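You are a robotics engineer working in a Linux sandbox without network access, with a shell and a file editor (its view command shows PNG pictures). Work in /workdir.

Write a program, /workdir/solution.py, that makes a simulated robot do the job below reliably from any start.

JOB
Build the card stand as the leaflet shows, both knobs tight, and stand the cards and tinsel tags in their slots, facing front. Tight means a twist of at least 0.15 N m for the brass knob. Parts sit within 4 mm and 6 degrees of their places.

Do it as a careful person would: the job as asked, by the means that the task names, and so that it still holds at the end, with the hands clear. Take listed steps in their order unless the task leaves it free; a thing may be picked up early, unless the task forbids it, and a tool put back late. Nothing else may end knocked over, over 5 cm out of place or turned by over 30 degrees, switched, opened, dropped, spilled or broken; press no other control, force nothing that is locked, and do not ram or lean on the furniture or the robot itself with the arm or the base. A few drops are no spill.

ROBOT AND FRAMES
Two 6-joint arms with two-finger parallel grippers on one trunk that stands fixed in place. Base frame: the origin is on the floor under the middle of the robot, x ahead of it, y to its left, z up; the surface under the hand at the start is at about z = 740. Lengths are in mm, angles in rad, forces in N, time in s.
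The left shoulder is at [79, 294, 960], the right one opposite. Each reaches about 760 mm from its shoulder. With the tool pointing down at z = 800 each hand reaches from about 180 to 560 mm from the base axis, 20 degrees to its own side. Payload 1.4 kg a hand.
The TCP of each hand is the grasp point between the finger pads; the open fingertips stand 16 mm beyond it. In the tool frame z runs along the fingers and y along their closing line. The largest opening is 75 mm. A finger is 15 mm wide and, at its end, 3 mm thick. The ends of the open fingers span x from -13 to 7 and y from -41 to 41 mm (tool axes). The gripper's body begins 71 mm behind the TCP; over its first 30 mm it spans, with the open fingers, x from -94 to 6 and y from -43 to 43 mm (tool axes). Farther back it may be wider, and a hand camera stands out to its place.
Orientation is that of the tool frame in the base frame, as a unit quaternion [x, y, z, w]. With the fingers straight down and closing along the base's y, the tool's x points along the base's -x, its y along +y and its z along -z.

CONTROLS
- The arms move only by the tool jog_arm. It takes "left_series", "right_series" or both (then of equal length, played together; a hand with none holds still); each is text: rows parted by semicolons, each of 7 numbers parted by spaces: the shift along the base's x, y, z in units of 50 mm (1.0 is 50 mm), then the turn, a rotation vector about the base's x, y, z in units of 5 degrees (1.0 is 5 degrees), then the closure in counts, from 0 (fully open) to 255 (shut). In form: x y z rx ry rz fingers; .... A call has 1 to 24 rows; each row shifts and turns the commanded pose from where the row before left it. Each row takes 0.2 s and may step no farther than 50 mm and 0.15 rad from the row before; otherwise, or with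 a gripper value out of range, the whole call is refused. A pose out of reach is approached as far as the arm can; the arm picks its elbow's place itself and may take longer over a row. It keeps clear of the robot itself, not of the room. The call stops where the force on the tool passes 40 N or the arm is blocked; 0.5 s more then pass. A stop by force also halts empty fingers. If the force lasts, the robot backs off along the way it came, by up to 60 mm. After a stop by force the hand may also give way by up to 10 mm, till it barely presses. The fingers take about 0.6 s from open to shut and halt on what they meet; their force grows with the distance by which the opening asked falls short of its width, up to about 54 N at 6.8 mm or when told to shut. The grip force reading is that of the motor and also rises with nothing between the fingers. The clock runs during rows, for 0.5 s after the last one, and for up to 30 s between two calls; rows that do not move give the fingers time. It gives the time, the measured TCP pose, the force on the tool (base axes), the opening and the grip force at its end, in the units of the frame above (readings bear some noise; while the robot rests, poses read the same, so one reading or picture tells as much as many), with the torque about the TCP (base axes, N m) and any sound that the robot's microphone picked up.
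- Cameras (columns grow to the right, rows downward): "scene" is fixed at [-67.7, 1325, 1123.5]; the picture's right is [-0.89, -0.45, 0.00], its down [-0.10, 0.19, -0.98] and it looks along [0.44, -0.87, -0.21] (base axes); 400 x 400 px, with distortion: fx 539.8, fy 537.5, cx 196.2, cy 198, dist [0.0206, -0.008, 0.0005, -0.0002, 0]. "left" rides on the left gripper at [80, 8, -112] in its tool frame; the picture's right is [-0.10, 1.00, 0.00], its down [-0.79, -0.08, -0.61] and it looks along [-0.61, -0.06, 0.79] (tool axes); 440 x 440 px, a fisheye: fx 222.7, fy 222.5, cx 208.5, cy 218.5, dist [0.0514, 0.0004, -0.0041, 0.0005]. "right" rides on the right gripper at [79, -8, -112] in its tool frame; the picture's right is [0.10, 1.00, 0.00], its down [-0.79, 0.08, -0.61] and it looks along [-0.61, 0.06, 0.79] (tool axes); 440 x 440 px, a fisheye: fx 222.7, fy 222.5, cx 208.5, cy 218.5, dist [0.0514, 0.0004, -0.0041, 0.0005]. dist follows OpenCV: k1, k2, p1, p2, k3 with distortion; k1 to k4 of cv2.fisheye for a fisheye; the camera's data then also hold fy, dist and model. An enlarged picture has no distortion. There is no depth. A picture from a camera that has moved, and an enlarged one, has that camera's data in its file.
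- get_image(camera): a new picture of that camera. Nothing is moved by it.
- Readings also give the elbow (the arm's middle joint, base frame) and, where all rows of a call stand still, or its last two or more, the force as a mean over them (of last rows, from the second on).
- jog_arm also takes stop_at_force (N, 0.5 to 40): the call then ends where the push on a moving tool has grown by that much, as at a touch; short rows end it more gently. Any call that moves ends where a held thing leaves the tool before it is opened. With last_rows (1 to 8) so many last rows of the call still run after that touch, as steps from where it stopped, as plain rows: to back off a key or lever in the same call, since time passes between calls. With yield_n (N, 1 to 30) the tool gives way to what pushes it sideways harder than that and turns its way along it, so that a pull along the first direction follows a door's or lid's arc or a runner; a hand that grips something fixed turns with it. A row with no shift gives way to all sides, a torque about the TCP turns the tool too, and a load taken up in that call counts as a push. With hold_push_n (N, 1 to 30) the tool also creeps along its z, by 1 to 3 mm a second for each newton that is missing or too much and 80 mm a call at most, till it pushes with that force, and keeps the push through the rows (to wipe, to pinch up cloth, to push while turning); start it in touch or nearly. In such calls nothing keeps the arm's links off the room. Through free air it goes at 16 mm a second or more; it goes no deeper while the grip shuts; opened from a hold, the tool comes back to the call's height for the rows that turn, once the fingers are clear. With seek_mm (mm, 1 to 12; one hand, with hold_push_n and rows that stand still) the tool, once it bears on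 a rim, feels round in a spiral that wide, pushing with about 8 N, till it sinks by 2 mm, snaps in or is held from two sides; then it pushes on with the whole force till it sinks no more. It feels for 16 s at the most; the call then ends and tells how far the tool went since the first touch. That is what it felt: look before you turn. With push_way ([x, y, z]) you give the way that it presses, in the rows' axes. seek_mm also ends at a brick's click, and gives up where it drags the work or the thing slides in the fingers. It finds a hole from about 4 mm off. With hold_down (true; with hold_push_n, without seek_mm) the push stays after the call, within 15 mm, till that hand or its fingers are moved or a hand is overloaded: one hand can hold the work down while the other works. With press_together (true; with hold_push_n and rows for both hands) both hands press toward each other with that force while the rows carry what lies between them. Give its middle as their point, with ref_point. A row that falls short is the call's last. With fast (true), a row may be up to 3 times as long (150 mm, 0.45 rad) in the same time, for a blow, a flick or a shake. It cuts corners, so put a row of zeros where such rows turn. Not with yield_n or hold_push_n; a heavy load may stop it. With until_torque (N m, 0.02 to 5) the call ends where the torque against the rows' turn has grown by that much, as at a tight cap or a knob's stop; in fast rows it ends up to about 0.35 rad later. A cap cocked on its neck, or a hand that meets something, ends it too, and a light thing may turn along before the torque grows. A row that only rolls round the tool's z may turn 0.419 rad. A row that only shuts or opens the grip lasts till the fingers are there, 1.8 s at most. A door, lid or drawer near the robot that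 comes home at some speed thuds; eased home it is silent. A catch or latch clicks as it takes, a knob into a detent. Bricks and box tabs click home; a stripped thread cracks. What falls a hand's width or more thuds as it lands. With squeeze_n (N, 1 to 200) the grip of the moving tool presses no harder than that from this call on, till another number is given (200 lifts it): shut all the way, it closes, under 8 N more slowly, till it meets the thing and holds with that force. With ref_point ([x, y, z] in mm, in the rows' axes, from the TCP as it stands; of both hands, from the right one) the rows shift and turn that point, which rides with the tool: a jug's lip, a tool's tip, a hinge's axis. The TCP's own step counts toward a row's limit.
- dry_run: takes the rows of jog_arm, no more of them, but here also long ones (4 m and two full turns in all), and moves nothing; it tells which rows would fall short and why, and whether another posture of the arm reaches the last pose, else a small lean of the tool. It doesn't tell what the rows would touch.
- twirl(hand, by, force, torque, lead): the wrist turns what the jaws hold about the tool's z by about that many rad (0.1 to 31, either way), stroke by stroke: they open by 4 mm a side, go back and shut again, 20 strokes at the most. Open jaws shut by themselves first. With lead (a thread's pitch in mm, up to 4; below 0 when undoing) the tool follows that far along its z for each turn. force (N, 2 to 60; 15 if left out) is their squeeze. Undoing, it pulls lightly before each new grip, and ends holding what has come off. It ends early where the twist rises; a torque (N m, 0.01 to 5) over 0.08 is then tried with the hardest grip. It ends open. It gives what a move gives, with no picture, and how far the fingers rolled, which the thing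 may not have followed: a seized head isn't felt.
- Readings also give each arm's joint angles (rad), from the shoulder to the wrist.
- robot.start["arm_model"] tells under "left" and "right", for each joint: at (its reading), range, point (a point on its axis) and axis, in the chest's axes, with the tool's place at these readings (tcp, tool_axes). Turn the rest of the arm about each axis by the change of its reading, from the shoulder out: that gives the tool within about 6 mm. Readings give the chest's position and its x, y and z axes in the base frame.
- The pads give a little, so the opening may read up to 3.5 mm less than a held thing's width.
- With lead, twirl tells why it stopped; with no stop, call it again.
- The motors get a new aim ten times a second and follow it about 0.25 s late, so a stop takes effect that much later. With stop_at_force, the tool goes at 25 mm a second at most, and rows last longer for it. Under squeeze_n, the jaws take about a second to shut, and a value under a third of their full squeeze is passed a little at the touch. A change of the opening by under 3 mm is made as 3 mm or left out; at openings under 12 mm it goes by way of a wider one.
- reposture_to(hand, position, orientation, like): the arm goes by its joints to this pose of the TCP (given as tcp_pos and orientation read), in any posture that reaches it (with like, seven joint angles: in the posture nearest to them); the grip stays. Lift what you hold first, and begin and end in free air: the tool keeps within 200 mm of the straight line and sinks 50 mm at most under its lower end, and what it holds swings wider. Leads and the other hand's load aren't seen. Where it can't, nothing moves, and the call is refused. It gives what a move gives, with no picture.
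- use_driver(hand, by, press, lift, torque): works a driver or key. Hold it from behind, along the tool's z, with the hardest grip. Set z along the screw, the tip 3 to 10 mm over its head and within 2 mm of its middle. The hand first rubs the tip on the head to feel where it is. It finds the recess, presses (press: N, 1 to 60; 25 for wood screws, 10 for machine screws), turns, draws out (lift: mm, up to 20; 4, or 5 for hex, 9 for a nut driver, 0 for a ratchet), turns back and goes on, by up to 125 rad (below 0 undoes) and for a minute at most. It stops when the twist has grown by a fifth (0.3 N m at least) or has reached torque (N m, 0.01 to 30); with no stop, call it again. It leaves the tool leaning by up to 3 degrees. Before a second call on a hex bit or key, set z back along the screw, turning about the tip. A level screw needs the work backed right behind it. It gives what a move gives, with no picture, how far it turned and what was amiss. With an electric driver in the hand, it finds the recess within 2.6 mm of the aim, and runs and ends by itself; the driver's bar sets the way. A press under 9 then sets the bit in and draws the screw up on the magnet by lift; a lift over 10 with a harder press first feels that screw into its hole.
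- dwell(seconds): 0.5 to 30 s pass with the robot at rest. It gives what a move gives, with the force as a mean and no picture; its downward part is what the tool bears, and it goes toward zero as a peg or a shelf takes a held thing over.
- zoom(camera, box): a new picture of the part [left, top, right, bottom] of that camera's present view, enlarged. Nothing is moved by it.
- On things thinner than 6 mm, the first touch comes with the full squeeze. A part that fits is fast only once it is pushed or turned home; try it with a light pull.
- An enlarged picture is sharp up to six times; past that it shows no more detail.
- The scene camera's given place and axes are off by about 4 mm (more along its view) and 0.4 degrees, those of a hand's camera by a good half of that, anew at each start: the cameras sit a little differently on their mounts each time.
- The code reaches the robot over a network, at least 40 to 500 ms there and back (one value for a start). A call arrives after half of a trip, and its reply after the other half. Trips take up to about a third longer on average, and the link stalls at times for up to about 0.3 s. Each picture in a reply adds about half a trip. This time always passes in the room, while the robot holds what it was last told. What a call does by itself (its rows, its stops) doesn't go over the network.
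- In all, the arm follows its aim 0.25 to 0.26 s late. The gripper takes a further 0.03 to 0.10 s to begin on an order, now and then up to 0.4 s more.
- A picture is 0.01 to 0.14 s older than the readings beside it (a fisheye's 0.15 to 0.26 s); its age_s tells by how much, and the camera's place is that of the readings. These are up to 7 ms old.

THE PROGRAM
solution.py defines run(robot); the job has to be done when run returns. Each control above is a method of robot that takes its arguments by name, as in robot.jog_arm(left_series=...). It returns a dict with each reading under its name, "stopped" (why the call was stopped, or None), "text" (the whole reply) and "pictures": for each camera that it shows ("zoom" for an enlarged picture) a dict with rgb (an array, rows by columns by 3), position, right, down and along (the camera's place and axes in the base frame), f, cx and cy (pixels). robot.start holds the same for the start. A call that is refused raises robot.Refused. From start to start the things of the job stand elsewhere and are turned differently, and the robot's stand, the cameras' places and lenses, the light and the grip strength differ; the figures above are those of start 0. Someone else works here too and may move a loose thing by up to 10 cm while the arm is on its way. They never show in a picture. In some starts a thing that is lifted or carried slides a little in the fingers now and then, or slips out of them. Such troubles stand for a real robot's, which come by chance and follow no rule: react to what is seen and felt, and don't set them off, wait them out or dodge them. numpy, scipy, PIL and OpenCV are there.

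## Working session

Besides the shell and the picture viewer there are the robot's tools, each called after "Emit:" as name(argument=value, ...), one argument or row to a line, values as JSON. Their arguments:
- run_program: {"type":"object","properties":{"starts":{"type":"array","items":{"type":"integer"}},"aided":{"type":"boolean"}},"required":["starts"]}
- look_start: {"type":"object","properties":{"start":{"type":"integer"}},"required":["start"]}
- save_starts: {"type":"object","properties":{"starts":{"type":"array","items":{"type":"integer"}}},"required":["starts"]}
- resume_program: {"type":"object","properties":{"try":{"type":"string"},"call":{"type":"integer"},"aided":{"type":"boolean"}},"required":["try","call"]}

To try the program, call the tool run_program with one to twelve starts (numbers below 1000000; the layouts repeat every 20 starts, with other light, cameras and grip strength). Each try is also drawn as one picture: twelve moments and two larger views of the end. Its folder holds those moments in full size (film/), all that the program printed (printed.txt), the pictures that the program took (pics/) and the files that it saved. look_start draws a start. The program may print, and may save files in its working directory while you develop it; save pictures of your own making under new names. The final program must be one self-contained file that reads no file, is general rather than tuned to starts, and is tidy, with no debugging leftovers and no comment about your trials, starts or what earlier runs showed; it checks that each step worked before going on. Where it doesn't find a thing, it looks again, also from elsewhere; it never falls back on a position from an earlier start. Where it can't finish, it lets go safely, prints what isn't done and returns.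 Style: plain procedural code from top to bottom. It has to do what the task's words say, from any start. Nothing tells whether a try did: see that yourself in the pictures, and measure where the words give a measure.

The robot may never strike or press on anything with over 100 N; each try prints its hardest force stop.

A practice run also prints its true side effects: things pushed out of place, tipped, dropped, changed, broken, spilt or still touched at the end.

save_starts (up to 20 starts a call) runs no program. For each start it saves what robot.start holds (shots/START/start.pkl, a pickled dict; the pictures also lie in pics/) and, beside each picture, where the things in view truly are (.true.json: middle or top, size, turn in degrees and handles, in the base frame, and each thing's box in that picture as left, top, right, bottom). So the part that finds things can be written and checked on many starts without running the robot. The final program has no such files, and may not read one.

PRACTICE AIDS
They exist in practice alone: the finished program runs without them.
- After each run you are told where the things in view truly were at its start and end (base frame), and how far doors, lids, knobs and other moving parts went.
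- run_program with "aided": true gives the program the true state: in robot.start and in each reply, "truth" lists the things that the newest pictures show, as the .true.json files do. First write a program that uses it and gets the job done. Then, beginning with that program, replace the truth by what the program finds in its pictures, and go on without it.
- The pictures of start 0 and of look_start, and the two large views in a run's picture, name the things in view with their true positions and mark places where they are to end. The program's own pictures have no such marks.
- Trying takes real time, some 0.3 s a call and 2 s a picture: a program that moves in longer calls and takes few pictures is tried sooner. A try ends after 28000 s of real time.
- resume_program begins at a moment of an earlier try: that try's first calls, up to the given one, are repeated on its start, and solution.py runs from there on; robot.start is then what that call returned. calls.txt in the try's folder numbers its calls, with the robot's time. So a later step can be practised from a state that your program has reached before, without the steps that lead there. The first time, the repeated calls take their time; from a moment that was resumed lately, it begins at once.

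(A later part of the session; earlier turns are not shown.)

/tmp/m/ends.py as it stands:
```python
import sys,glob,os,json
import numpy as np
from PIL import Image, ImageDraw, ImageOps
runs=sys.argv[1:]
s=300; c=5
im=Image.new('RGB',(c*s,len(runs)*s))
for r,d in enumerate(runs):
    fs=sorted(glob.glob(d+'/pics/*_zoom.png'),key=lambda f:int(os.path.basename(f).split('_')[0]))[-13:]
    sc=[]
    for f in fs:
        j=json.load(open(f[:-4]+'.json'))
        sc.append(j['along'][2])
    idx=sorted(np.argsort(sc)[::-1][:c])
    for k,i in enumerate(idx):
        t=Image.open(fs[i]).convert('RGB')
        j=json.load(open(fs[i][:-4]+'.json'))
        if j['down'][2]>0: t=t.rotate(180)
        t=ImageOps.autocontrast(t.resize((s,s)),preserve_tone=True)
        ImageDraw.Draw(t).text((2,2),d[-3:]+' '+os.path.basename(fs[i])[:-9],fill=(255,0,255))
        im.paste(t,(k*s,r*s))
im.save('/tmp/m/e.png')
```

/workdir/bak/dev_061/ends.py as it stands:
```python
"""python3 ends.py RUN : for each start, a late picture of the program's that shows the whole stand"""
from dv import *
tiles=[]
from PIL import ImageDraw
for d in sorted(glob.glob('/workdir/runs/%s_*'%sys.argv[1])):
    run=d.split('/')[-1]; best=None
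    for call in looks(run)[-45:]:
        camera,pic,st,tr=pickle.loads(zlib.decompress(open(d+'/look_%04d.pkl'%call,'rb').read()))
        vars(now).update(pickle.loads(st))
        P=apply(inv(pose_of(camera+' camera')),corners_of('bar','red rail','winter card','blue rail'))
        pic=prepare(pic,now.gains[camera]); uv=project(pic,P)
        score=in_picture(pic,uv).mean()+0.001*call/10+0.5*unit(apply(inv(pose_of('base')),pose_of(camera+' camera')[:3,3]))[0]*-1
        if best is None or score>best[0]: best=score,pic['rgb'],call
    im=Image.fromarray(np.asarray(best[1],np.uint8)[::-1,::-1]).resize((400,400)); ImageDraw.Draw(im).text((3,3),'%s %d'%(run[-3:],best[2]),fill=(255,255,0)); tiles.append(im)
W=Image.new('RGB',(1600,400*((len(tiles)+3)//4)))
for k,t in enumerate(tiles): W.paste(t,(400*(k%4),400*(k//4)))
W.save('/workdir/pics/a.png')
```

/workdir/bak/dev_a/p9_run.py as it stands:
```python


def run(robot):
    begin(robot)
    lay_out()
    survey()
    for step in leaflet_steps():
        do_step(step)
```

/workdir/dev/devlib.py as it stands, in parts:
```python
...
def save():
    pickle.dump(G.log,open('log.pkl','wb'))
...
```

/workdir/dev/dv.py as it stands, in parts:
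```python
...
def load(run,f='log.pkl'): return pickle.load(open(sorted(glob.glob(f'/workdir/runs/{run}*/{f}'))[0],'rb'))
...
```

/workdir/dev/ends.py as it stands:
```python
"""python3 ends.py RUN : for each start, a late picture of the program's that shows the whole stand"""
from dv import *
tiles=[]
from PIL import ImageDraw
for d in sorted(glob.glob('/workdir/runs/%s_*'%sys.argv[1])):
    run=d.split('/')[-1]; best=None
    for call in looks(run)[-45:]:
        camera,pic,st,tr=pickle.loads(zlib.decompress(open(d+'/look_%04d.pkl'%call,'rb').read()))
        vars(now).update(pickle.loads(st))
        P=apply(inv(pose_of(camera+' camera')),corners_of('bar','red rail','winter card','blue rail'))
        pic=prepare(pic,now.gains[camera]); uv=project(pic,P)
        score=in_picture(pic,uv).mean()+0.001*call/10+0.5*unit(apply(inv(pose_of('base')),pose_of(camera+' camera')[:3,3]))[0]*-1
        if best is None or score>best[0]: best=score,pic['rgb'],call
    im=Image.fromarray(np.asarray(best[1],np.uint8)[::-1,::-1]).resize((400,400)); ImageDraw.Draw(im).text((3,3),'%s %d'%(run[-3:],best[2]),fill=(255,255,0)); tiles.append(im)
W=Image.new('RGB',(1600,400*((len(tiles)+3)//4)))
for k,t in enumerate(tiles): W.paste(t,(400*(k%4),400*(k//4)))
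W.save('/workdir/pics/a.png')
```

View /tmp/m/e.png

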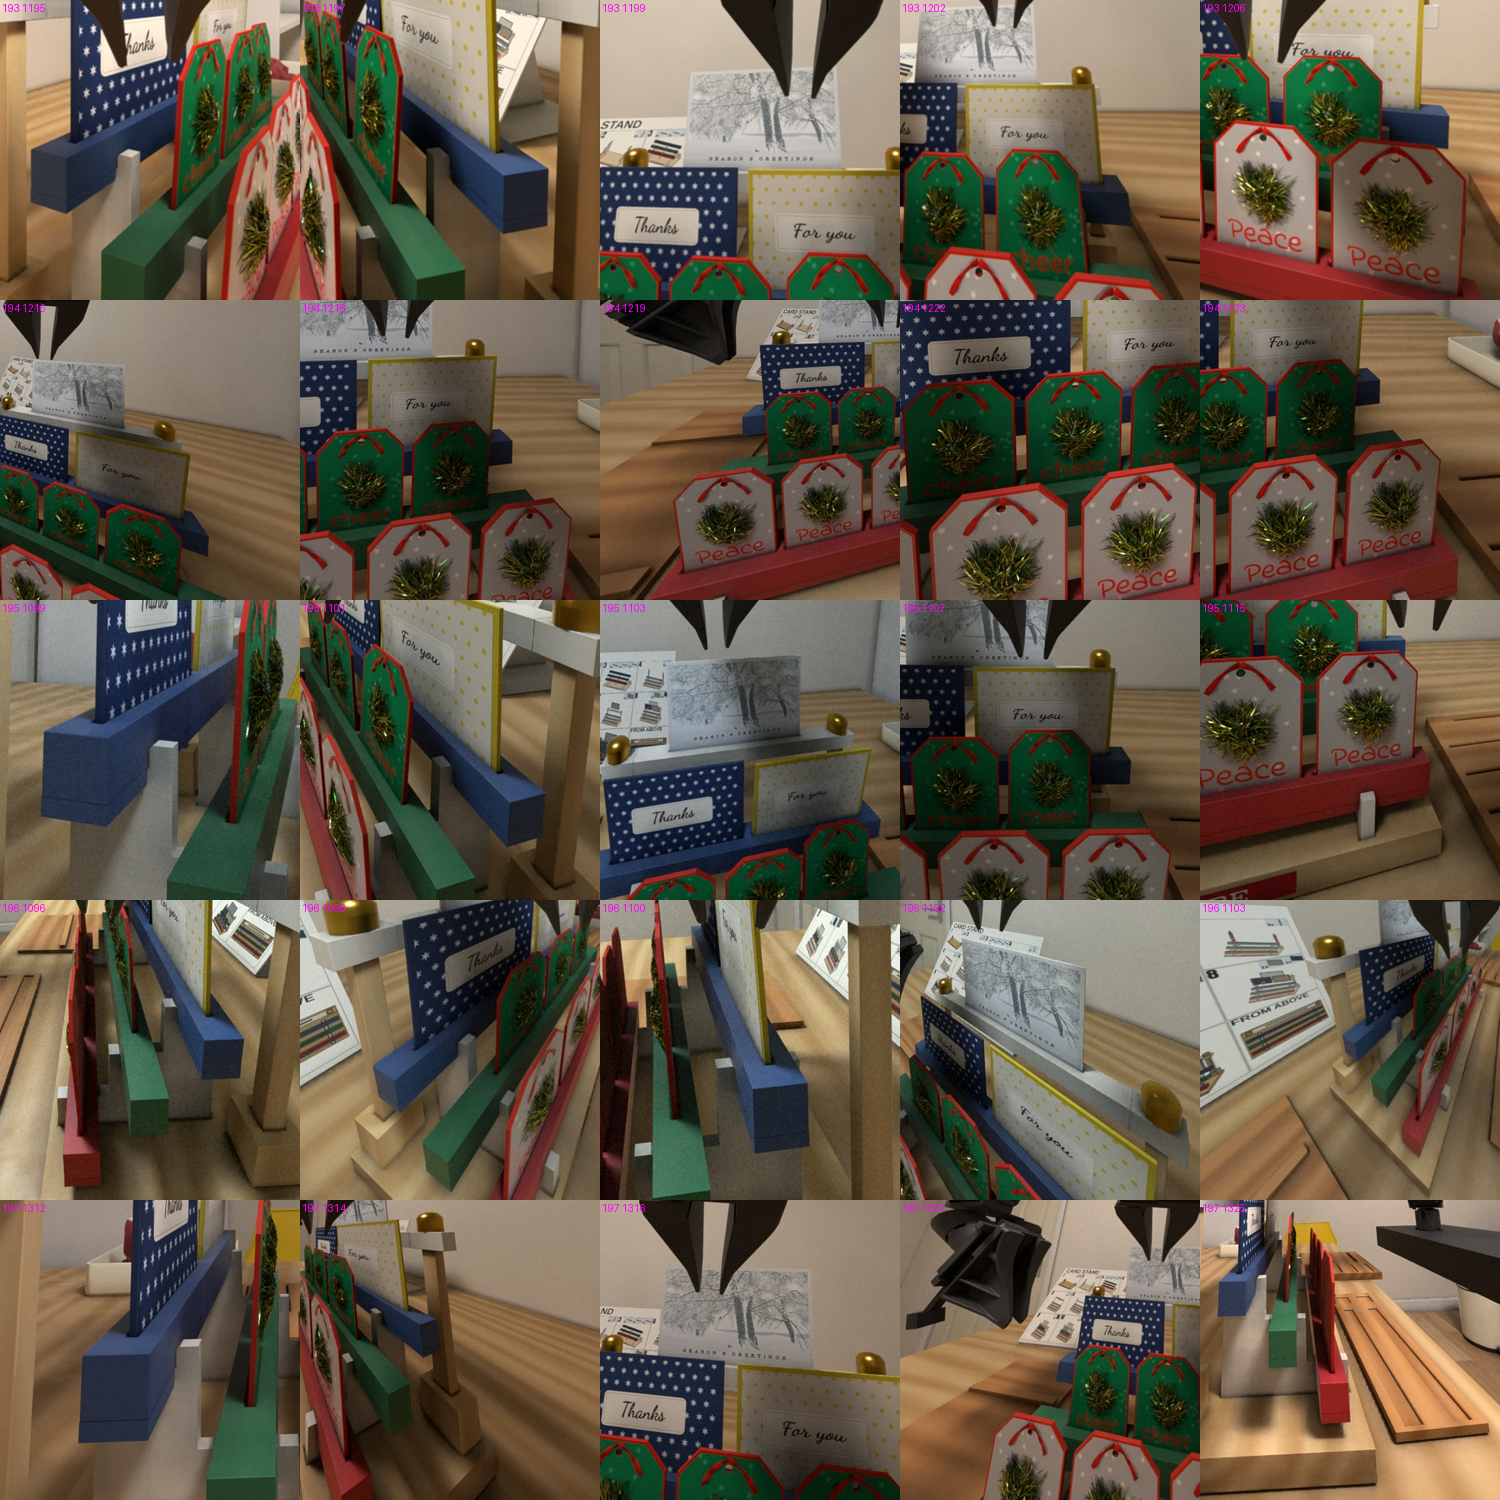

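```bash
cd /workdir/runs; python3 /tmp/m/ends.py 067_start199 067_start20[0-3]
```

```text
(no output)
```

View /tmp/m/e.png

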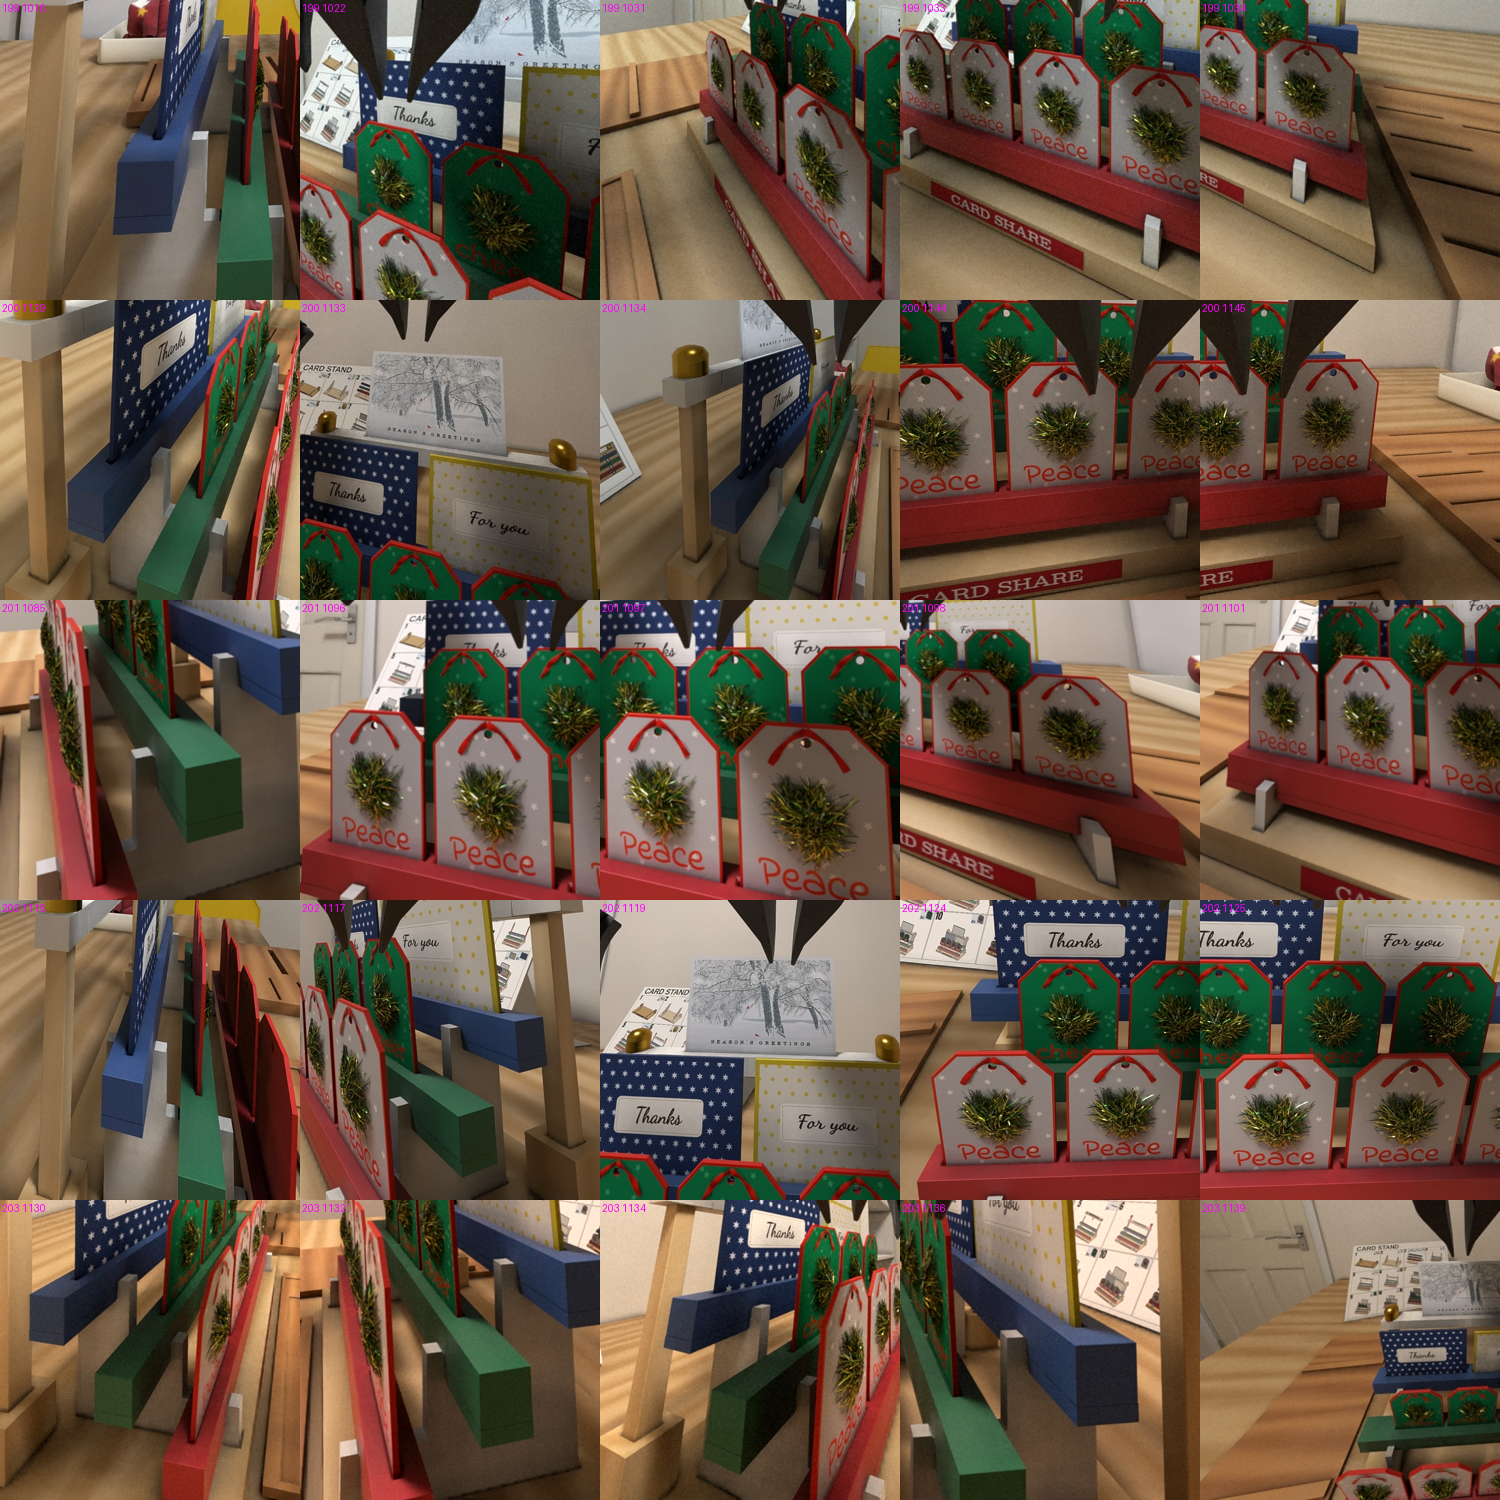

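View /workdir/runs/067_start192/film.png

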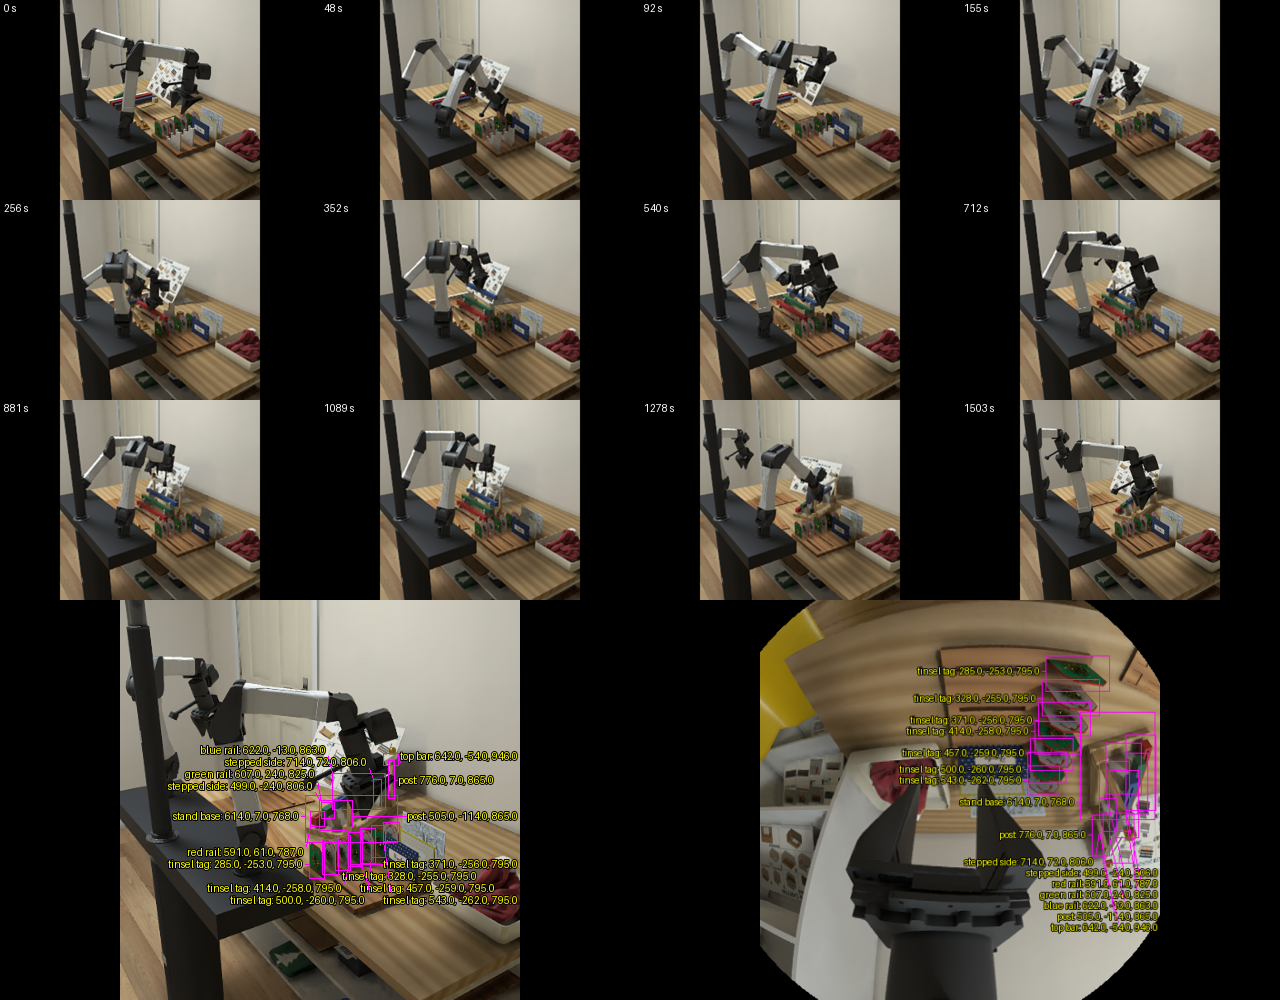

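```bash
cd /workdir/runs; cat > /tmp/m/top.py <<'E'
import sys,glob,os,json
import numpy as np
from PIL import Image, ImageDraw, ImageOps
runs=sys.argv[1:]
s=215; c=7
im=Image.new('RGB',(c*s,len(runs)*s))
for r,d in enumerate(runs):
    fs=sorted(glob.glob(d+'/pics/*_zoom.png'),key=lambda f:int(os.path.basename(f).split('_')[0]))[-13:-6]
    for k,f in enumerate(fs):
        t=Image.open(f).convert('RGB')
        j=json.load(open(f[:-4]+'.json'))
        if j['down'][2]>0: t=t.rotate(180)
        t=ImageOps.autocontrast(t.resize((s,s)),preserve_tone=True)
        ImageDraw.Draw(t).text((2,2),d[-3:]+' '+os.path.basename(f)[:-9],fill=(255,0,255))
        im.paste(t,(k*s,r*s))
im.save('/tmp/m/t.png')
E
python3 /tmp/m/top.py 067_start199 067_start201 067_start203; cat 067_start192/printed.txt; awk '$2>1000 && $2<1300' 067_start192/calls.txt | awk '{printf "%s:%s:%s ", $1,$2,$4} END{print ""}' | sed 's/jog_arm/j/g; s/zoom/z/g'; ls 067_start192/pics/*.png | sed 's#.*/##' | sort -n | tail -70 | tr '\n' ' '
```

```text
knob 1: stopped in row 17 (right hand): the held thing left the tool; the commanded pose is now the measured one
knob 1: cannot find the base
knob 1: cannot find the base
knob 1: cannot find the base
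knob 1: cannot find the base
knob 1: cannot find the base
knob 1: cannot find the base
knob 1: cannot find the base
knob 1: cannot find the base
knob 1: cannot find the base
Not done: knob 1, winter card, navy card, yellow card, tag 0, tag 3, tag 5, tag 1, tag 2, tag 4, tag 6
486:1001.1:j 487:1003.2:j 488:1004.8:j 489:1006.4:j 490:1008.3:j 491:1010.0:j 492:1011.4:j 493:1015.2:j 494:1015.3:z 495:1015.5:z 496:1018.2:j 497:1020.1:j 498:1021.7:j 499:1023.3:j 500:1025.0:j 501:1026.6:j 502:1028.0:j 503:1031.8:j 504:1034.3:j 505:1036.3:j 506:1037.8:j 507:1039.4:j 508:1041.0:j 509:1042.6:j 510:1043.9:j 511:1047.7:j 512:1050.3:j 513:1052.2:j 514:1053.8:j 515:1055.4:j 516:1056.9:j 517:1058.7:j 518:1060.1:j 519:1063.8:j 520:1063.9:z 521:1064.1:z 522:1064.2:z 523:1067.0:j 524:1068.9:j 525:1070.5:j 526:1072.1:j 527:1073.0:j 528:1075.4:j 529:1075.5:z 530:1075.6:z 531:1078.5:j 532:1079.5:j 533:1080.7:j 534:1081.8:j 535:1083.0:j 536:1084.1:j 537:1084.9:j 538:1086.3:j 539:1087.5:j 540:1089.0:j 541:1092.6:j 542:1092.6:z 543:1095.7:j 544:1098.8:j 545:1101.4:j 546:1102.3:j 547:1105.3:j 548:1108.8:j 549:1112.5:j 550:1112.5:z 551:1112.8:z 552:1116.0:j 553:1118.5:j 554:1118.6:z 555:1118.8:z 556:1121.5:j 557:1124.0:j 558:1126.6:j 559:1129.0:j 560:1134.4:j 561:1137.3:j 562:1138.3:j 563:1138.4:z 564:1139.0:z 565:1140.4:j 566:1141.1:j 567:1142.1:j 568:1145.2:j 569:1147.0:j 570:1148.2:j 571:1148.9:z 572:1149.1:z 573:1152.6:j 574:1155.1:j 575:1155.2:z 576:1157.3:j 577:1157.4:z 578:1159.5:j 579:1159.5:z 580:1161.0:j 581:1165.2:j 582:1165.2:z 583:1165.6:z 584:1165.8:z 585:1169.2:j 586:1172.1:j 587:1174.1:j 588:1179.4:j 589:1180.2:j 590:1181.3:j 591:1185.5:j 592:1187.1:j 593:1190.2:j 594:1190.3:z 595:1195.8:j 596:1200.9:j 597:1201.0:get_image 598:1206.3:j 599:1209.6:j 600:1209.7:get_image 601:1214.3:j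 602:1214.4:get_image 603:1220.0:j 604:1220.0:get_image 605:1224.7:j 606:1226.7:j 607:1226.8:get_image 608:1232.4:j 609:1235.5:j 610:1235.6:get_image 611:1239.9:j 612:1240.0:get_image 613:1245.9:j 614:1245.9:get_image 615:1250.8:j 616:1253.3:j 617:1253.3:get_image 618:1258.4:j 619:1261.6:j 620:1261.7:get_image 621:1266.7:j 622:1266.7:get_image 623:1271.7:j 624:1271.8:get_image 625:1277.9:j 626:1280.2:j 627:1280.2:get_image 628:1286.2:j 629:1289.5:j 630:1289.5:get_image 631:1295.7:j 632:1295.7:get_image 
503_zoom.png 520_zoom.png 521_zoom.png 522_zoom.png 549_zoom.png 550_zoom.png 576_zoom.png 577_zoom.png 578_zoom.png 585_zoom.png 586_zoom.png 599_zoom.png 607_zoom.png 608_zoom.png 611_zoom.png 612_zoom.png 620_zoom.png 621_zoom.png 629_zoom.png 630_zoom.png 633_zoom.png 635_zoom.png 637_zoom.png 640_zoom.png 641_zoom.png 642_zoom.png 652_zoom.png 655_right.png 659_left.png 661_left.png 663_right.png 666_right.png 669_left.png 671_left.png 673_right.png 676_right.png 679_left.png 681_left.png 683_right.png 687_right.png 690_left.png 692_left.png 694_right.png 697_right.png 700_left.png 702_left.png 704_right.png 707_right.png 711_left.png 713_left.png 715_right.png 718_right.png 721_left.png 723_left.png 726_right.png 729_left.png 731_left.png 734_right.png 737_right.png 740_left.png 742_left.png 745_right.png 747_right.png 750_left.png 752_left.png 755_right.png 757_right.png 760_left.png 762_left.png 766_right.png 
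```

View /tmp/m/t.png

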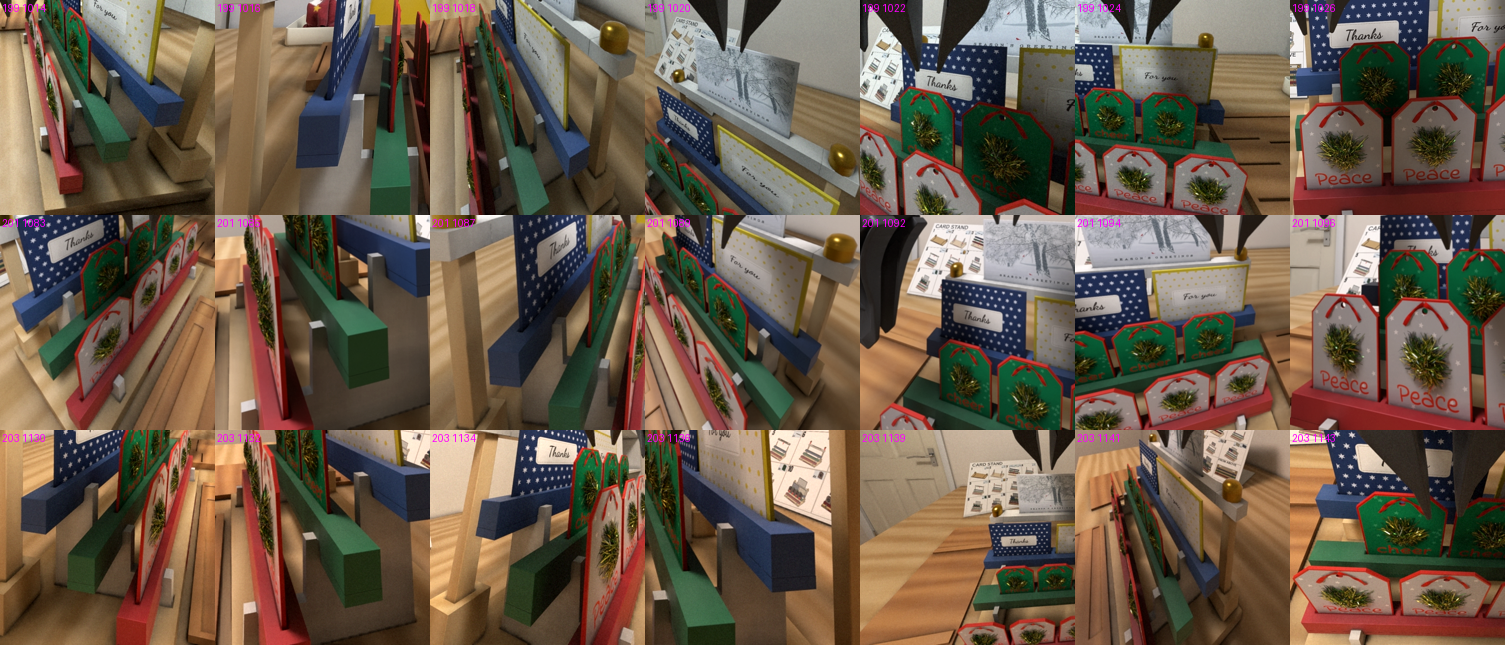

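```bash
cd /workdir/dev; grep -n "^def " p8_job.py p9_run.py; sed -n '/^def start_thread/,/^def slide_rack/p' p8_job.py | head -260
```

```text
p8_job.py:5:def look(camera, names, points):
p8_job.py:11:def holds(hand, width):
p8_job.py:15:def pinch(hand, goal, back, width, within=2):
p8_job.py:34:def release(hand, opening, back):
p8_job.py:41:def close_on(hand, name, grip, askew=0):
p8_job.py:55:def take_hold(name, places):
p8_job.py:83:def pick_up(name, places):
p8_job.py:100:def let_go(hand, parent):
p8_job.py:107:def hand_over(hand, grip, meeting):
p8_job.py:123:def set_down(hand, places=()):
p8_job.py:133:def slide(name, grips, width, slack, goals, lift=0):
p8_job.py:175:def stops_for_base():
p8_job.py:183:def draw_base(stops):
p8_job.py:196:def slide_rack(goal, lift=0):
p8_job.py:212:def glide(hand, step, pivot, poses, sweep, push=(0, 0, 0), twist=0.0, period=6):
p8_job.py:228:def ramp(start, end, count):
p8_job.py:233:def lower(hand, step, top, bottom, rows, sweep, **options):
p8_job.py:239:def end_offsets(step):
p8_job.py:244:def end_heights(step):
p8_job.py:248:def is_seated(step, height=2.8):
p8_job.py:254:def hover(hand, step, pivot, pose, recheck, within):
p8_job.py:267:def slot_in(hand, step, recheck):
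p8_job.py:297:def lay_in(hand, step, recheck):
p8_job.py:309:def stand_in(hand, step, recheck):
p8_job.py:340:def thread_on(hand, step, recheck):
p8_job.py:348:def come_over(hand, step, stay=True):
p8_job.py:378:def let_sway(step):
p8_job.py:385:def spiral(k):
p8_job.py:390:def insert(hand, step):
p8_job.py:419:def sits_right(step, hand):
p8_job.py:441:def round_stud(step, grip, angle, height):
p8_job.py:448:def stroke_range(hand, step, grip):
p8_job.py:462:def circle(hand, step, grip, start, end, height, push=0.0):
p8_job.py:473:def round_knob(step):
p8_job.py:477:def knob_gaps(step, lifts=(0,)):
p8_job.py:497:def leave_knob(hand, step, angle, height):
p8_job.py:505:def start_thread(hand, step):
p8_job.py:537:def aim_at_knob(hand, step, angle):
p8_job.py:550:def tighten(step):
p8_job.py:604:def fit_part(step):
p8_job.py:624:def do_step(step):
p8_job.py:636:def do_first_step(step, stops):
p8_job.py:645:def confirm(step):
p8_job.py:652:def press_home(rail):
p8_job.py:673:def take_stock(name):
p8_job.py:698:def try_to(action, name, *arguments):
p9_run.py:5:def build(undone):
p9_run.py:36:def clear_hands():
p9_run.py:42:def run(robot):
def start_thread(hand, step):
    """Sets the held knob on its stud and turns it, till a light pull shows that the thread has caught."""
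    name, rim = step.name, step.depth
    for attempt in range(9):
        if attempt % 3 == 0:
            recheck = come_over(hand, step, attempt == 0)
        step.aside, step.aims = spiral(attempt), {0: np.zeros(2)}
        hover(hand, step, np.eye(4), shift(0, 0, rim + 6), recheck, (0.8, 0.8, 2))
        if lower(hand, step, rim + 5, rim - 2.5, 9, (0, 0)) > rim - 1:       # it stands on the stud's tip: feel round
            lower(hand, step, rim - 2.5, rim - 2.5, 24, (5, 5), push=-0.8 * UP)
        grip = inv(now.things[name].pose)
        step.hand, step.grip = hand, shift(0, 0, 14.5) @ frame(grip[:3, :3]) @ inv(KNOB_PAD)
        last = stroke_range(hand, step, grip)[1]
        circle(hand, step, grip, 0, last, rim - 2, 2)
        loosen(name, play_of(name) / 8)
        for height in (rim + 8, rim + 13):
            circle(hand, step, grip, last, last, height)
            gaps = knob_gaps(step, (0, 5, 10, 15)) or [rim + 2]
            gap = np.mean(gaps) if np.ptp(gaps) < 4 else max(gaps)
            if abs(gap - rim - 1.5) > 2:
                break
        if gap < rim + 1.5:
            circle(hand, step, grip, last, last, rim - 2)
            put(name, "bar", step.supports[0][1] @ shift(0, 0, rim - 2), spread((1, 1, 1.5), 2))
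            now.arms[hand].held = None
            return leave_knob(hand, step, last, rim - 2)
        follow(hand, straight(hand, shift(0, 0, 10) @ pose_of(hand)), 0.3)
        circle(hand, step, grip, last, 0, rim + 17)
        let_sway(step)
    raise Trouble("the %s does not catch the thread" % name)


def aim_at_knob(hand, step, angle):
    """The arm's error changes with its posture, so the hand's own camera tells from close by where to aim at this angle."""
    pic, thing = take_picture(hand, round_knob(step)), now.things["bar"]
    bar, rest = fit_thing(hand, pic, "bar", True, spread((8, 8, 1.5), 0.5)), thing.pose
    thing.pose = rest @ step_pose(bar.step)
    knob = fit_thing(hand, pic, step.name, extra=spread((6, 6, 4), 2))
    thing.pose = rest
    seen = np.array([(inv(seat_of(step)) @ pose)[:2, 3] for pose in (bar.pose @ step.supports[0][1], knob.pose)])
    if bar.good and knob.matched > 0.6 and np.linalg.norm(seen[0] - seen[1]) < 5:
        step.aims[angle] = seen.mean(0)
    say("   aim", angle, seen[0], seen[1], "m%.2f m%.2f" % (bar.matched, knob.matched), step.aims.get(angle))


def tighten(step):
    """Screws the knob down stroke by stroke in a light grip. Once it bears on the bar, the hardest grip turns it
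    in short steps till the twist is well over the one asked for."""
    name, hand, grip, step.sink = step.name, step.hand, step.grip, now.whim / 3      # a new attempt grips lower
    step.aside, step.aims = np.eye(4), {0: np.zeros(2)}
    first, last = stroke_range(hand, step, grip)
    say("range", first, last, grip[:3, 2])
    now.arms[hand].opening, angle, twist, gap, least_gap, stalls = 44, 0, 0.0, step.depth, step.depth, 0
    travel(hand, joints_for(hand, round_stud(step, grip, 0, 1) @ shift(0, 0, -45))[0])
    busy = [round_stud(step, grip, angle, 1) @ shift(0, 0, -back) for angle in np.linspace(first, last, 3) for back in (0, 45)]
    let_sway(step)
    go_and_view(other(hand), [name, "bar"], round_knob(step), busy=busy)
    for camera in (other(hand), hand):
        look(camera, ["bar", name], round_knob(step))
    settle(hand, round_stud(step, grip, 0, 1), PAD, grip[:3, 2], (2, 2, 2), 3, straight(hand, round_stud(step, grip, 0, 1)))
    aim_at_knob(hand, step, 0)
    try:
        for end in (last / 2, last):
            circle(hand, step, grip, angle, end, 1)
            angle = end
            aim_at_knob(hand, step, angle)
        for stroke in range(45):
            set_opening(hand, 42)
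            circle(hand, step, grip, angle, first, 1)
            if stroke % 6 == 0:
                aim_at_knob(hand, step, first)
            if stroke % 3 == 0 or twist > 0.18:
                gap = min(knob_gaps(step) or [gap], key=lambda seen: abs(seen - gap))
                now.things[name].pose[2, 3] = step.supports[0][1][2, 3] + np.clip(gap, 0, step.depth)
            angle, least_gap = first, min(least_gap, gap + 0.3)
            goal, firm, twists = round_stud(step, grip, first, 1), twist > 0.18 or least_gap < 0, []
            if np.linalg.norm(miss(hand, goal, PAD)[:3]) > 2.5:
                settle(hand, goal, PAD, -UP, (2, 2, 2), 3)
            set_opening(hand, 0, squeeze_n=200 if firm else 15)
            if now.reply[hand + "_width"] < 18:
                raise Trouble("the %s is not on its stud" % name)
            for end in np.linspace(first, last, 12 if firm else 5 if gap < 1.8 else 2)[1:]:
                twists.append(circle(hand, step, grip, angle, end, 1, 1.5))
                angle, twist = end, np.median(twists[-3:]) if firm else twists[-1]
                if (len(twists) > 2 and twist > FIRM_TWIST) if firm else twist > 0.18:
                    break
            stalls = stalls + 1 if firm and twist > LEAST_TWIST else 0
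            if stalls and gap < 2.5:
                return
            if stalls > 3:                   # it turns no farther, yet is not seen to be down
                break
            gap, least_gap = np.add((gap, least_gap), THREAD_PITCH * (angle - first) / 360)
        raise Trouble("the %s does not get tight" % name)
    finally:
        leave_knob(hand, step, angle, 1)


# ---------------------------------------------------------------- one step of the leaflet

def fit_part(step):
    name, thing = step.name, now.things[step.name]
    for leeway in (0, 2, 3.5):
        step.lean = leeway / 2 * is_card(name)
        places = places_for(step, grips_of(thing.kind), leeway=leeway)
        if cheapest(places, fixtures([name]), [12], 2)[1:]:
            break
    for _ in range(6):
        hand = thing.parent if thing.parent in HANDS else pick_up(name, places)
        place, grip, meeting = choose_handover(hand, step, places)
        if place:
            relabel(name, inv(place.twin))
            return (start_thread if thing.kind == "knob" else insert)(hand, step)
        if grip:
            hand_over(hand, grip, meeting)
        elif not is_card(name):
            set_down(hand, places)
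    raise Trouble("no way to place the " + name)


def do_step(step):
    step.sink = step.lean = 0
    if now.things[step.name].kind == "knob":
        for k, y in enumerate((148, -148)):      # the posts sway with the bar now, and show best where its holes are
            put("post %d" % k, "bar", shift(0, y, -170), spread(0.1, 0.1))
        if holder_of(step.name) != "base":
            fit_part(step)
        tighten(step)
    elif holder_of(step.name) != "base" or not (is_seated(step) or sits_right(step, HANDS[int(seat_of(step)[1, 3] < 0)])):
        fit_part(step)


def do_first_step(step, stops):
    """Draws the base near before the first side goes in. That takes both hands, so a held side goes back into the rack."""
    if pose_of("base")[0, 3] > stops[-1] + 12 and holder_of(step.name) != "base":
        if holder_of(step.name) in HANDS:
            fit_part(make_step(step.name, [("rack", shift(0, 0, 6))], 14))
        draw_base(stops)
    do_step(step)


def confirm(step):
    """Looks at a part once more, and puts it back if it has left its seat."""
    if holder_of(step.name) not in HANDS:
        refind(step.name)
    do_step(step)


def press_home(rail):
    """A push on a rail's overhang may have levered its other end up. The card nearest to that end serves to press it down."""
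    for hand in HANDS:
        loosen(rail.name, play_of(rail.name) / 4)
        go_and_view(hand, [rail.name, "side 0", "side 1"], corners_of(rail.name), False)
        look(hand, ["side 0", "side 1", rail.name], corners_of(rail.name))
    if is_seated(rail, 4):
        return
    end = ends_of(rail.name)[np.argmax(end_heights(rail))]
    name = min(riders(rail.name)[1:], key=lambda name: abs(now.things[name].pose[1, 3] - end[1]))
    hand, slot = take_hold(name, []), now.steps[name].supports[0][1]
    handle = make_step(name, [("base", inv(pose_of("base")) @ seat_of(rail) @ slot)], 0)
    try:
        lower(hand, handle, end_heights(handle).max(), -6, 24, (6, 6))
    finally:
        let_go(hand, rail.name)
        put(rail.name, "base", inv(pose_of("base")) @ seat_of(rail), play_of(rail.name))
        put(name, rail.name, slot, play_of(name))
    raise Trouble("the %s had to be pressed down" % rail.name)


def take_stock(name):
    """After a trouble, finds the base again, and finds out whether a part is still in the hand, or else where it is."""
    for hand in HANDS:
        bend_elbow(hand)
    thing, step = now.things[name], now.steps.get(name)
    hand = thing.parent
    if hand in HANDS:
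        loosen(name, play_of(name))
        if not holds(hand, now.arms[hand].width):
            now.arms[hand].held, (x, y, _) = None, corners_of(name).mean(0)
            seat = carrier_of(step), inv(pose_of(carrier_of(step))) @ seat_of(step) @ shift(0, 0, 3)
            for parent, pose in (seat, thing.source):          # it may have stayed in its seat, or where it was taken
                if np.linalg.norm((pose_of(parent) @ pose - pose_of(name))[:3, 3]) < 50:
                    put(name, parent, pose, spread((1, 2, 3), 2))
                    break
            else:
                put(name, None, shift(x, y, TABLE_Z) @ ways_to_lie(thing.kind)[0], spread(30, 20))
    refind("base")
    if thing.parent in HANDS:
        go_and_view(other(hand), [name], corners_of(name), False)
        look(other(hand), [name], corners_of(name))
    elif name != "base":
        refind(name)


def try_to(action, name, *arguments):
    """Tells whether an action on a thing worked within a few attempts."""
    for attempt in range(10):
        now.whim = 2.5 * min(attempt, 3)     # a new attempt prefers other grips
        try:
            if attempt:
                now.meetings = {hand: [] for hand in HANDS}
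                doubt_arms(0.03 * (attempt > 1))
                take_stock(name)
            action(*arguments)
            return True
        except Exception as trouble:
            print("%s: %s" % (name, trouble))
            say("TROUBLE", name, trouble if isinstance(trouble, Trouble) else traceback.format_exc())
    return False
```

```bash
cd /workdir/runs; cat > /tmp/m/range.py <<'E'
import sys,glob,os,json
from PIL import Image, ImageDraw, ImageOps
d=sys.argv[1]; a=int(sys.argv[2]); b=int(sys.argv[3]); c=int(sys.argv[4]) if len(sys.argv)>4 else 6
num=lambda f:int(os.path.basename(f).split('_')[0])
fs=[f for f in sorted(glob.glob(d+'/pics/*.png'),key=num) if a<=num(f)<=b]
n=len(fs); s=1500//c
im=Image.new('RGB',(c*s,((n+c-1)//c)*s))
for i,f in enumerate(fs):
    t=Image.open(f).convert('RGB'); j=json.load(open(f[:-4]+'.json'))
    if j['down'][2]>0: t=t.rotate(180)
    t=ImageOps.autocontrast(t.resize((s,s)),preserve_tone=True)
    ImageDraw.Draw(t).text((2,2),os.path.basename(f)[:-4]+' '+str([round(v) for v in j['position']]),fill=(255,0,255)); im.paste(t,((i%c)*s,(i//c)*s))
im.save('/tmp/m/s.png')
E
python3 /tmp/m/range.py 067_start192 576 661; cd ../dev; sed -n 441,504p p8_job.py; sed -n 212,266p p8_job.py; sed -n 348,390p p8_job.py
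```

```text
def round_stud(step, grip, angle, height):
    """The tool's pose in a grip on a knob that is turned so far and stands so high over its seat."""
    angles = sorted(step.aims)
    x, y = (np.interp(angle, angles, row) for row in np.transpose([step.aims[known] for known in angles]))
    return seat_of(step) @ step.aside @ shift(x, y, height) @ turn_z(angle) @ grip


def stroke_range(hand, step, grip):
    """The angles between which the hand can circle."""
    room, ends = fixtures([step.name, "bar", "post 0", "post 1"]), []
    for way in (5, -5):
        angle = 0
        while abs(angle) < 90:
            q, margin = joints_for(hand, round_stud(step, grip, angle + way, 0))
            if min(margin, joints_for(hand, round_stud(step, grip, angle + way, step.depth))[1]) < 0.1 or clearance(hand, q, 44, room) < 8:
                break
            angle += way
        ends.append(angle)
    return ends


def circle(hand, step, grip, start, end, height, push=0.0):
    """Takes the hand round the stud, pressing down (N). Gives the twist that it then bears against a clockwise turn (N m)."""
    parts = np.interp(np.linspace(0, 1, 3 + int(abs(end - start) / 8))[1:], (0, 0.1, 0.85, 1), (0, 0.06, 0.92, 1))
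    path = [joints_for(hand, round_stud(step, grip, start + part * (end - start), height))[0] for part in parts]
    creep(hand, path, [give(hand, q, seat_of(step)[:3, 3] + 15 * UP, np.zeros(3), -push * UP) for q in path])
    strain = (arm_joints(hand, now.arms[hand].aim)[0] + now.arms[hand].sag - read_joints(hand)) * STIFFNESS / 1000
    T = inv(seat_of(step)) @ pose_of(hand) @ inv(grip)
    say("     circle %.0f" % end, T[:3, 3], "ang %.1f" % heading(T), "j6 %.2f" % strain[5], now.reply[hand + "_wrist_torque"][2], now.reply[hand + "_width"], now.reply["text"].split("sound")[-1][:60] if "sound" in now.reply["text"] else "")
    return now.reply[hand + "_wrist_torque"][2]


def round_knob(step):
    return apply(seat_of(step), list(product((-25, 25), (-40, 40), (-40, 45))))


def knob_gaps(step, lifts=(0,)):
    """How far each camera sees the knob stand over the bar, whose end it may have lifted by one of these heights.
    A picture tells little of the depth, so the knob is taken to be where the line of sight passes nearest to the stud."""
    gaps, hole, thing = [], step.supports[0][1], now.things["bar"]
    rest, far_end = thing.pose, shift(0, -hole[1, 3], 0)
    for camera in HANDS:
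        pic, fits = take_picture(camera, round_knob(step)), []
        knob = fit_thing(camera, pic, step.name, extra=spread((2, 2, 3), 2))
        for lift in lifts:
            thing.pose = rest @ far_end @ turn_x(lift / (2 * hole[1, 3]) / DEG) @ inv(far_end)
            fits.append(fit_thing(camera, pic, "bar", extra=spread((2, 2, 3), 0.8)))
        thing.pose, bar = rest, max(fits, key=lambda fit: fit.merit)
        off = (inv(bar.pose) @ knob.pose - hole)[:3, 3]
        sight = unit((inv(bar.pose) @ (knob.pose - pose_of(camera + " camera")))[:3, 3])
        if knob.good and bar.good and knob.weight > 5 and abs(sight[2]) < 0.8:
            gaps.append(off[2] - sight[2] * (off[:2] @ sight[:2]) / (sight[:2] @ sight[:2]))
        say("     gap", camera[0], off, sight[2].round(1), ["m%.2f w%.0f" % (fit.matched, fit.weight) for fit in (knob, bar)], np.array(gaps))
    return gaps


def leave_knob(hand, step, angle, height):
    """Opens the fingers, circles back to where the wrist has room, and draws the hand off."""
    send({hand: aims_along(hand, [joints_now(hand)])[-1:]}, squeeze_n=200)
    set_opening(hand, 44)
    circle(hand, step, step.grip, angle, 0, height)
    follow(hand, straight(hand, pose_of(hand) @ shift(0, 0, -45)), 0.4)


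def glide(hand, step, pivot, poses, sweep, push=(0, 0, 0), twist=0.0, period=6):
    """Leads a pose that rides on the held part through these poses over its seat, pushing (N), while the wrist
    sweeps it to and fro in turning directions (mm across and along) and twists it (N mm)."""
    seat, tool, path, extras = seat_of(step) @ step.aside, inv(now.things[step.name].pose @ pivot), [], []
    for k, pose in enumerate(poses):
        phase, fade = 2 * np.pi * (k + 1) / period, min(1, (len(poses) - 1 - k) / 3)
        way = np.array([np.sin(phase), np.sin(0.75 * phase), 0]) * (*sweep, 0) * fade
        force = step.push + (push - step.push) * min(1, (k + 1) / 4)
        path.append(joints_for(hand, seat @ pose @ tool)[0])
        torque = twist * np.sin(0.6 * phase) * fade
        extras.append(give(hand, path[-1], (seat @ pose)[:3, 3], seat[:3, :3] @ way, seat[:3, :3] @ force, torque))
    step.push = np.array(push)
    creep(hand, path, extras)
    say("     glide ", pretty(pose_step(inv(seat_of(step)) @ pose_of(step.name) @ pivot)), np.array(end_heights(step)), now.reply[hand + "_contact_force"])


def ramp(start, end, count):
    """Poses from one (y, z, tilt) to another."""
    return [shift(0, y, z) @ turn_x(tilt) for y, z, tilt in np.linspace(start, end, count + 1)[1:]]


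def lower(hand, step, top, bottom, rows, sweep, **options):
    """Lowers the upright part between two heights over its seat. Gives the height of its higher end."""
    glide(hand, step, np.eye(4), ramp((0, top, 0), (0, bottom, 0), rows), sweep, **options)
    return end_heights(step).max()


def end_offsets(step):
    """How far the two ends of a part's foot are from their places."""
    return apply(inv(seat_of(step)) @ pose_of(step.name), ends_of(step.name)) - ends_of(step.name)


def end_heights(step):
    return end_offsets(step)[:, 2]


def is_seated(step, height=2.8):
    off = off_seat(step)
    say("   seated?", step.name, pretty(off), end_heights(step))
    return np.all((end_offsets(step) < (4, 6, height)) & (end_offsets(step) > (-4, -6, -7))) and np.linalg.norm(off[3:]) < 6 * DEG


def hover(hand, step, pivot, pose, recheck, within):
    """Brings a pose that rides on the held part to rest at a pose over its seat, by the cameras."""
    def goal():
        point = now.things[step.name].pose @ pivot
        return seat_of(step) @ step.aside @ pose @ inv(point), point

    step.push = np.zeros(3)
    settle(hand, *goal(), -UP, (4, 4, 3), 2)
    recheck()
    if np.any(np.abs(miss(hand, *goal())[:3]) > within) or np.linalg.norm(miss(hand, *goal())[3:]) > 0.6 * DEG:
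        settle(hand, *goal(), -UP, within, 3)


def come_over(hand, step, stay=True):
    """Brings the held part over its seat and measures both, with the other hand's camera from as many places as it takes.
    Gives a function that measures them again."""
    name, watcher, thing = step.name, other(hand), now.things[step.name]
    supports = [n for n, _ in step.supports]
    travel(hand, joints_for(hand, seat_of(step) @ shift(0, 0, step.depth + 22) @ inv(thing.pose))[0])
    (half, top), low = MODELS[thing.kind]["high"][1:], -40 if thing.kind == "knob" else -10
    wide, near = (apply(seat_of(step), list(product((-15, 15), (-half - 12, half + 12), (low, step.depth + 25 + up))))
                  for up in (top, min(top, 50)))
    busy = [seat_of(step) @ turn_z(angle) @ inv(thing.pose) @ shift(0, 0, -back)
            for angle in ((20, -35, -90) if thing.kind == "knob" else (0,)) for back in (0, 45)]

    def recheck(points=near):
        fits = np.array([[fit.good for fit in look(camera, supports + [name], points)] for camera in (hand, watcher)])
        if not fits[:, -1].any():
            raise Trouble("the %s is not seen" % name)
        if not fits[:, :-1].any():
            raise Trouble("the place for the %s is not seen" % name)

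    let_sway(step)
    go_and_view(watcher, [name] + supports, wide, stay, busy)
    recheck(wide)
    for _ in range(2):
        say("   doubt", doubt_about([name] + supports))
        if doubt_about([name] + supports) > 0.8:
            go_and_view(watcher, [name] + supports, near, busy=busy)
            look(watcher, supports + [name], near)
    return recheck


def let_sway(step):
    """The sides and posts have play in the base, so they and the bar may have moved at any touch."""
    for name, _ in step.supports:
        if now.things[name].kind in SWAY:
            loosen(name, SWAY[now.things[name].kind])


def spiral(k):
    """The k-th of some small shifts that spread evenly round the origin."""
    return turn_z(137.5 * k) @ shift(0.55 * np.sqrt(k), 0, 0) @ turn_z(-137.5 * k)


def insert(hand, step):
```

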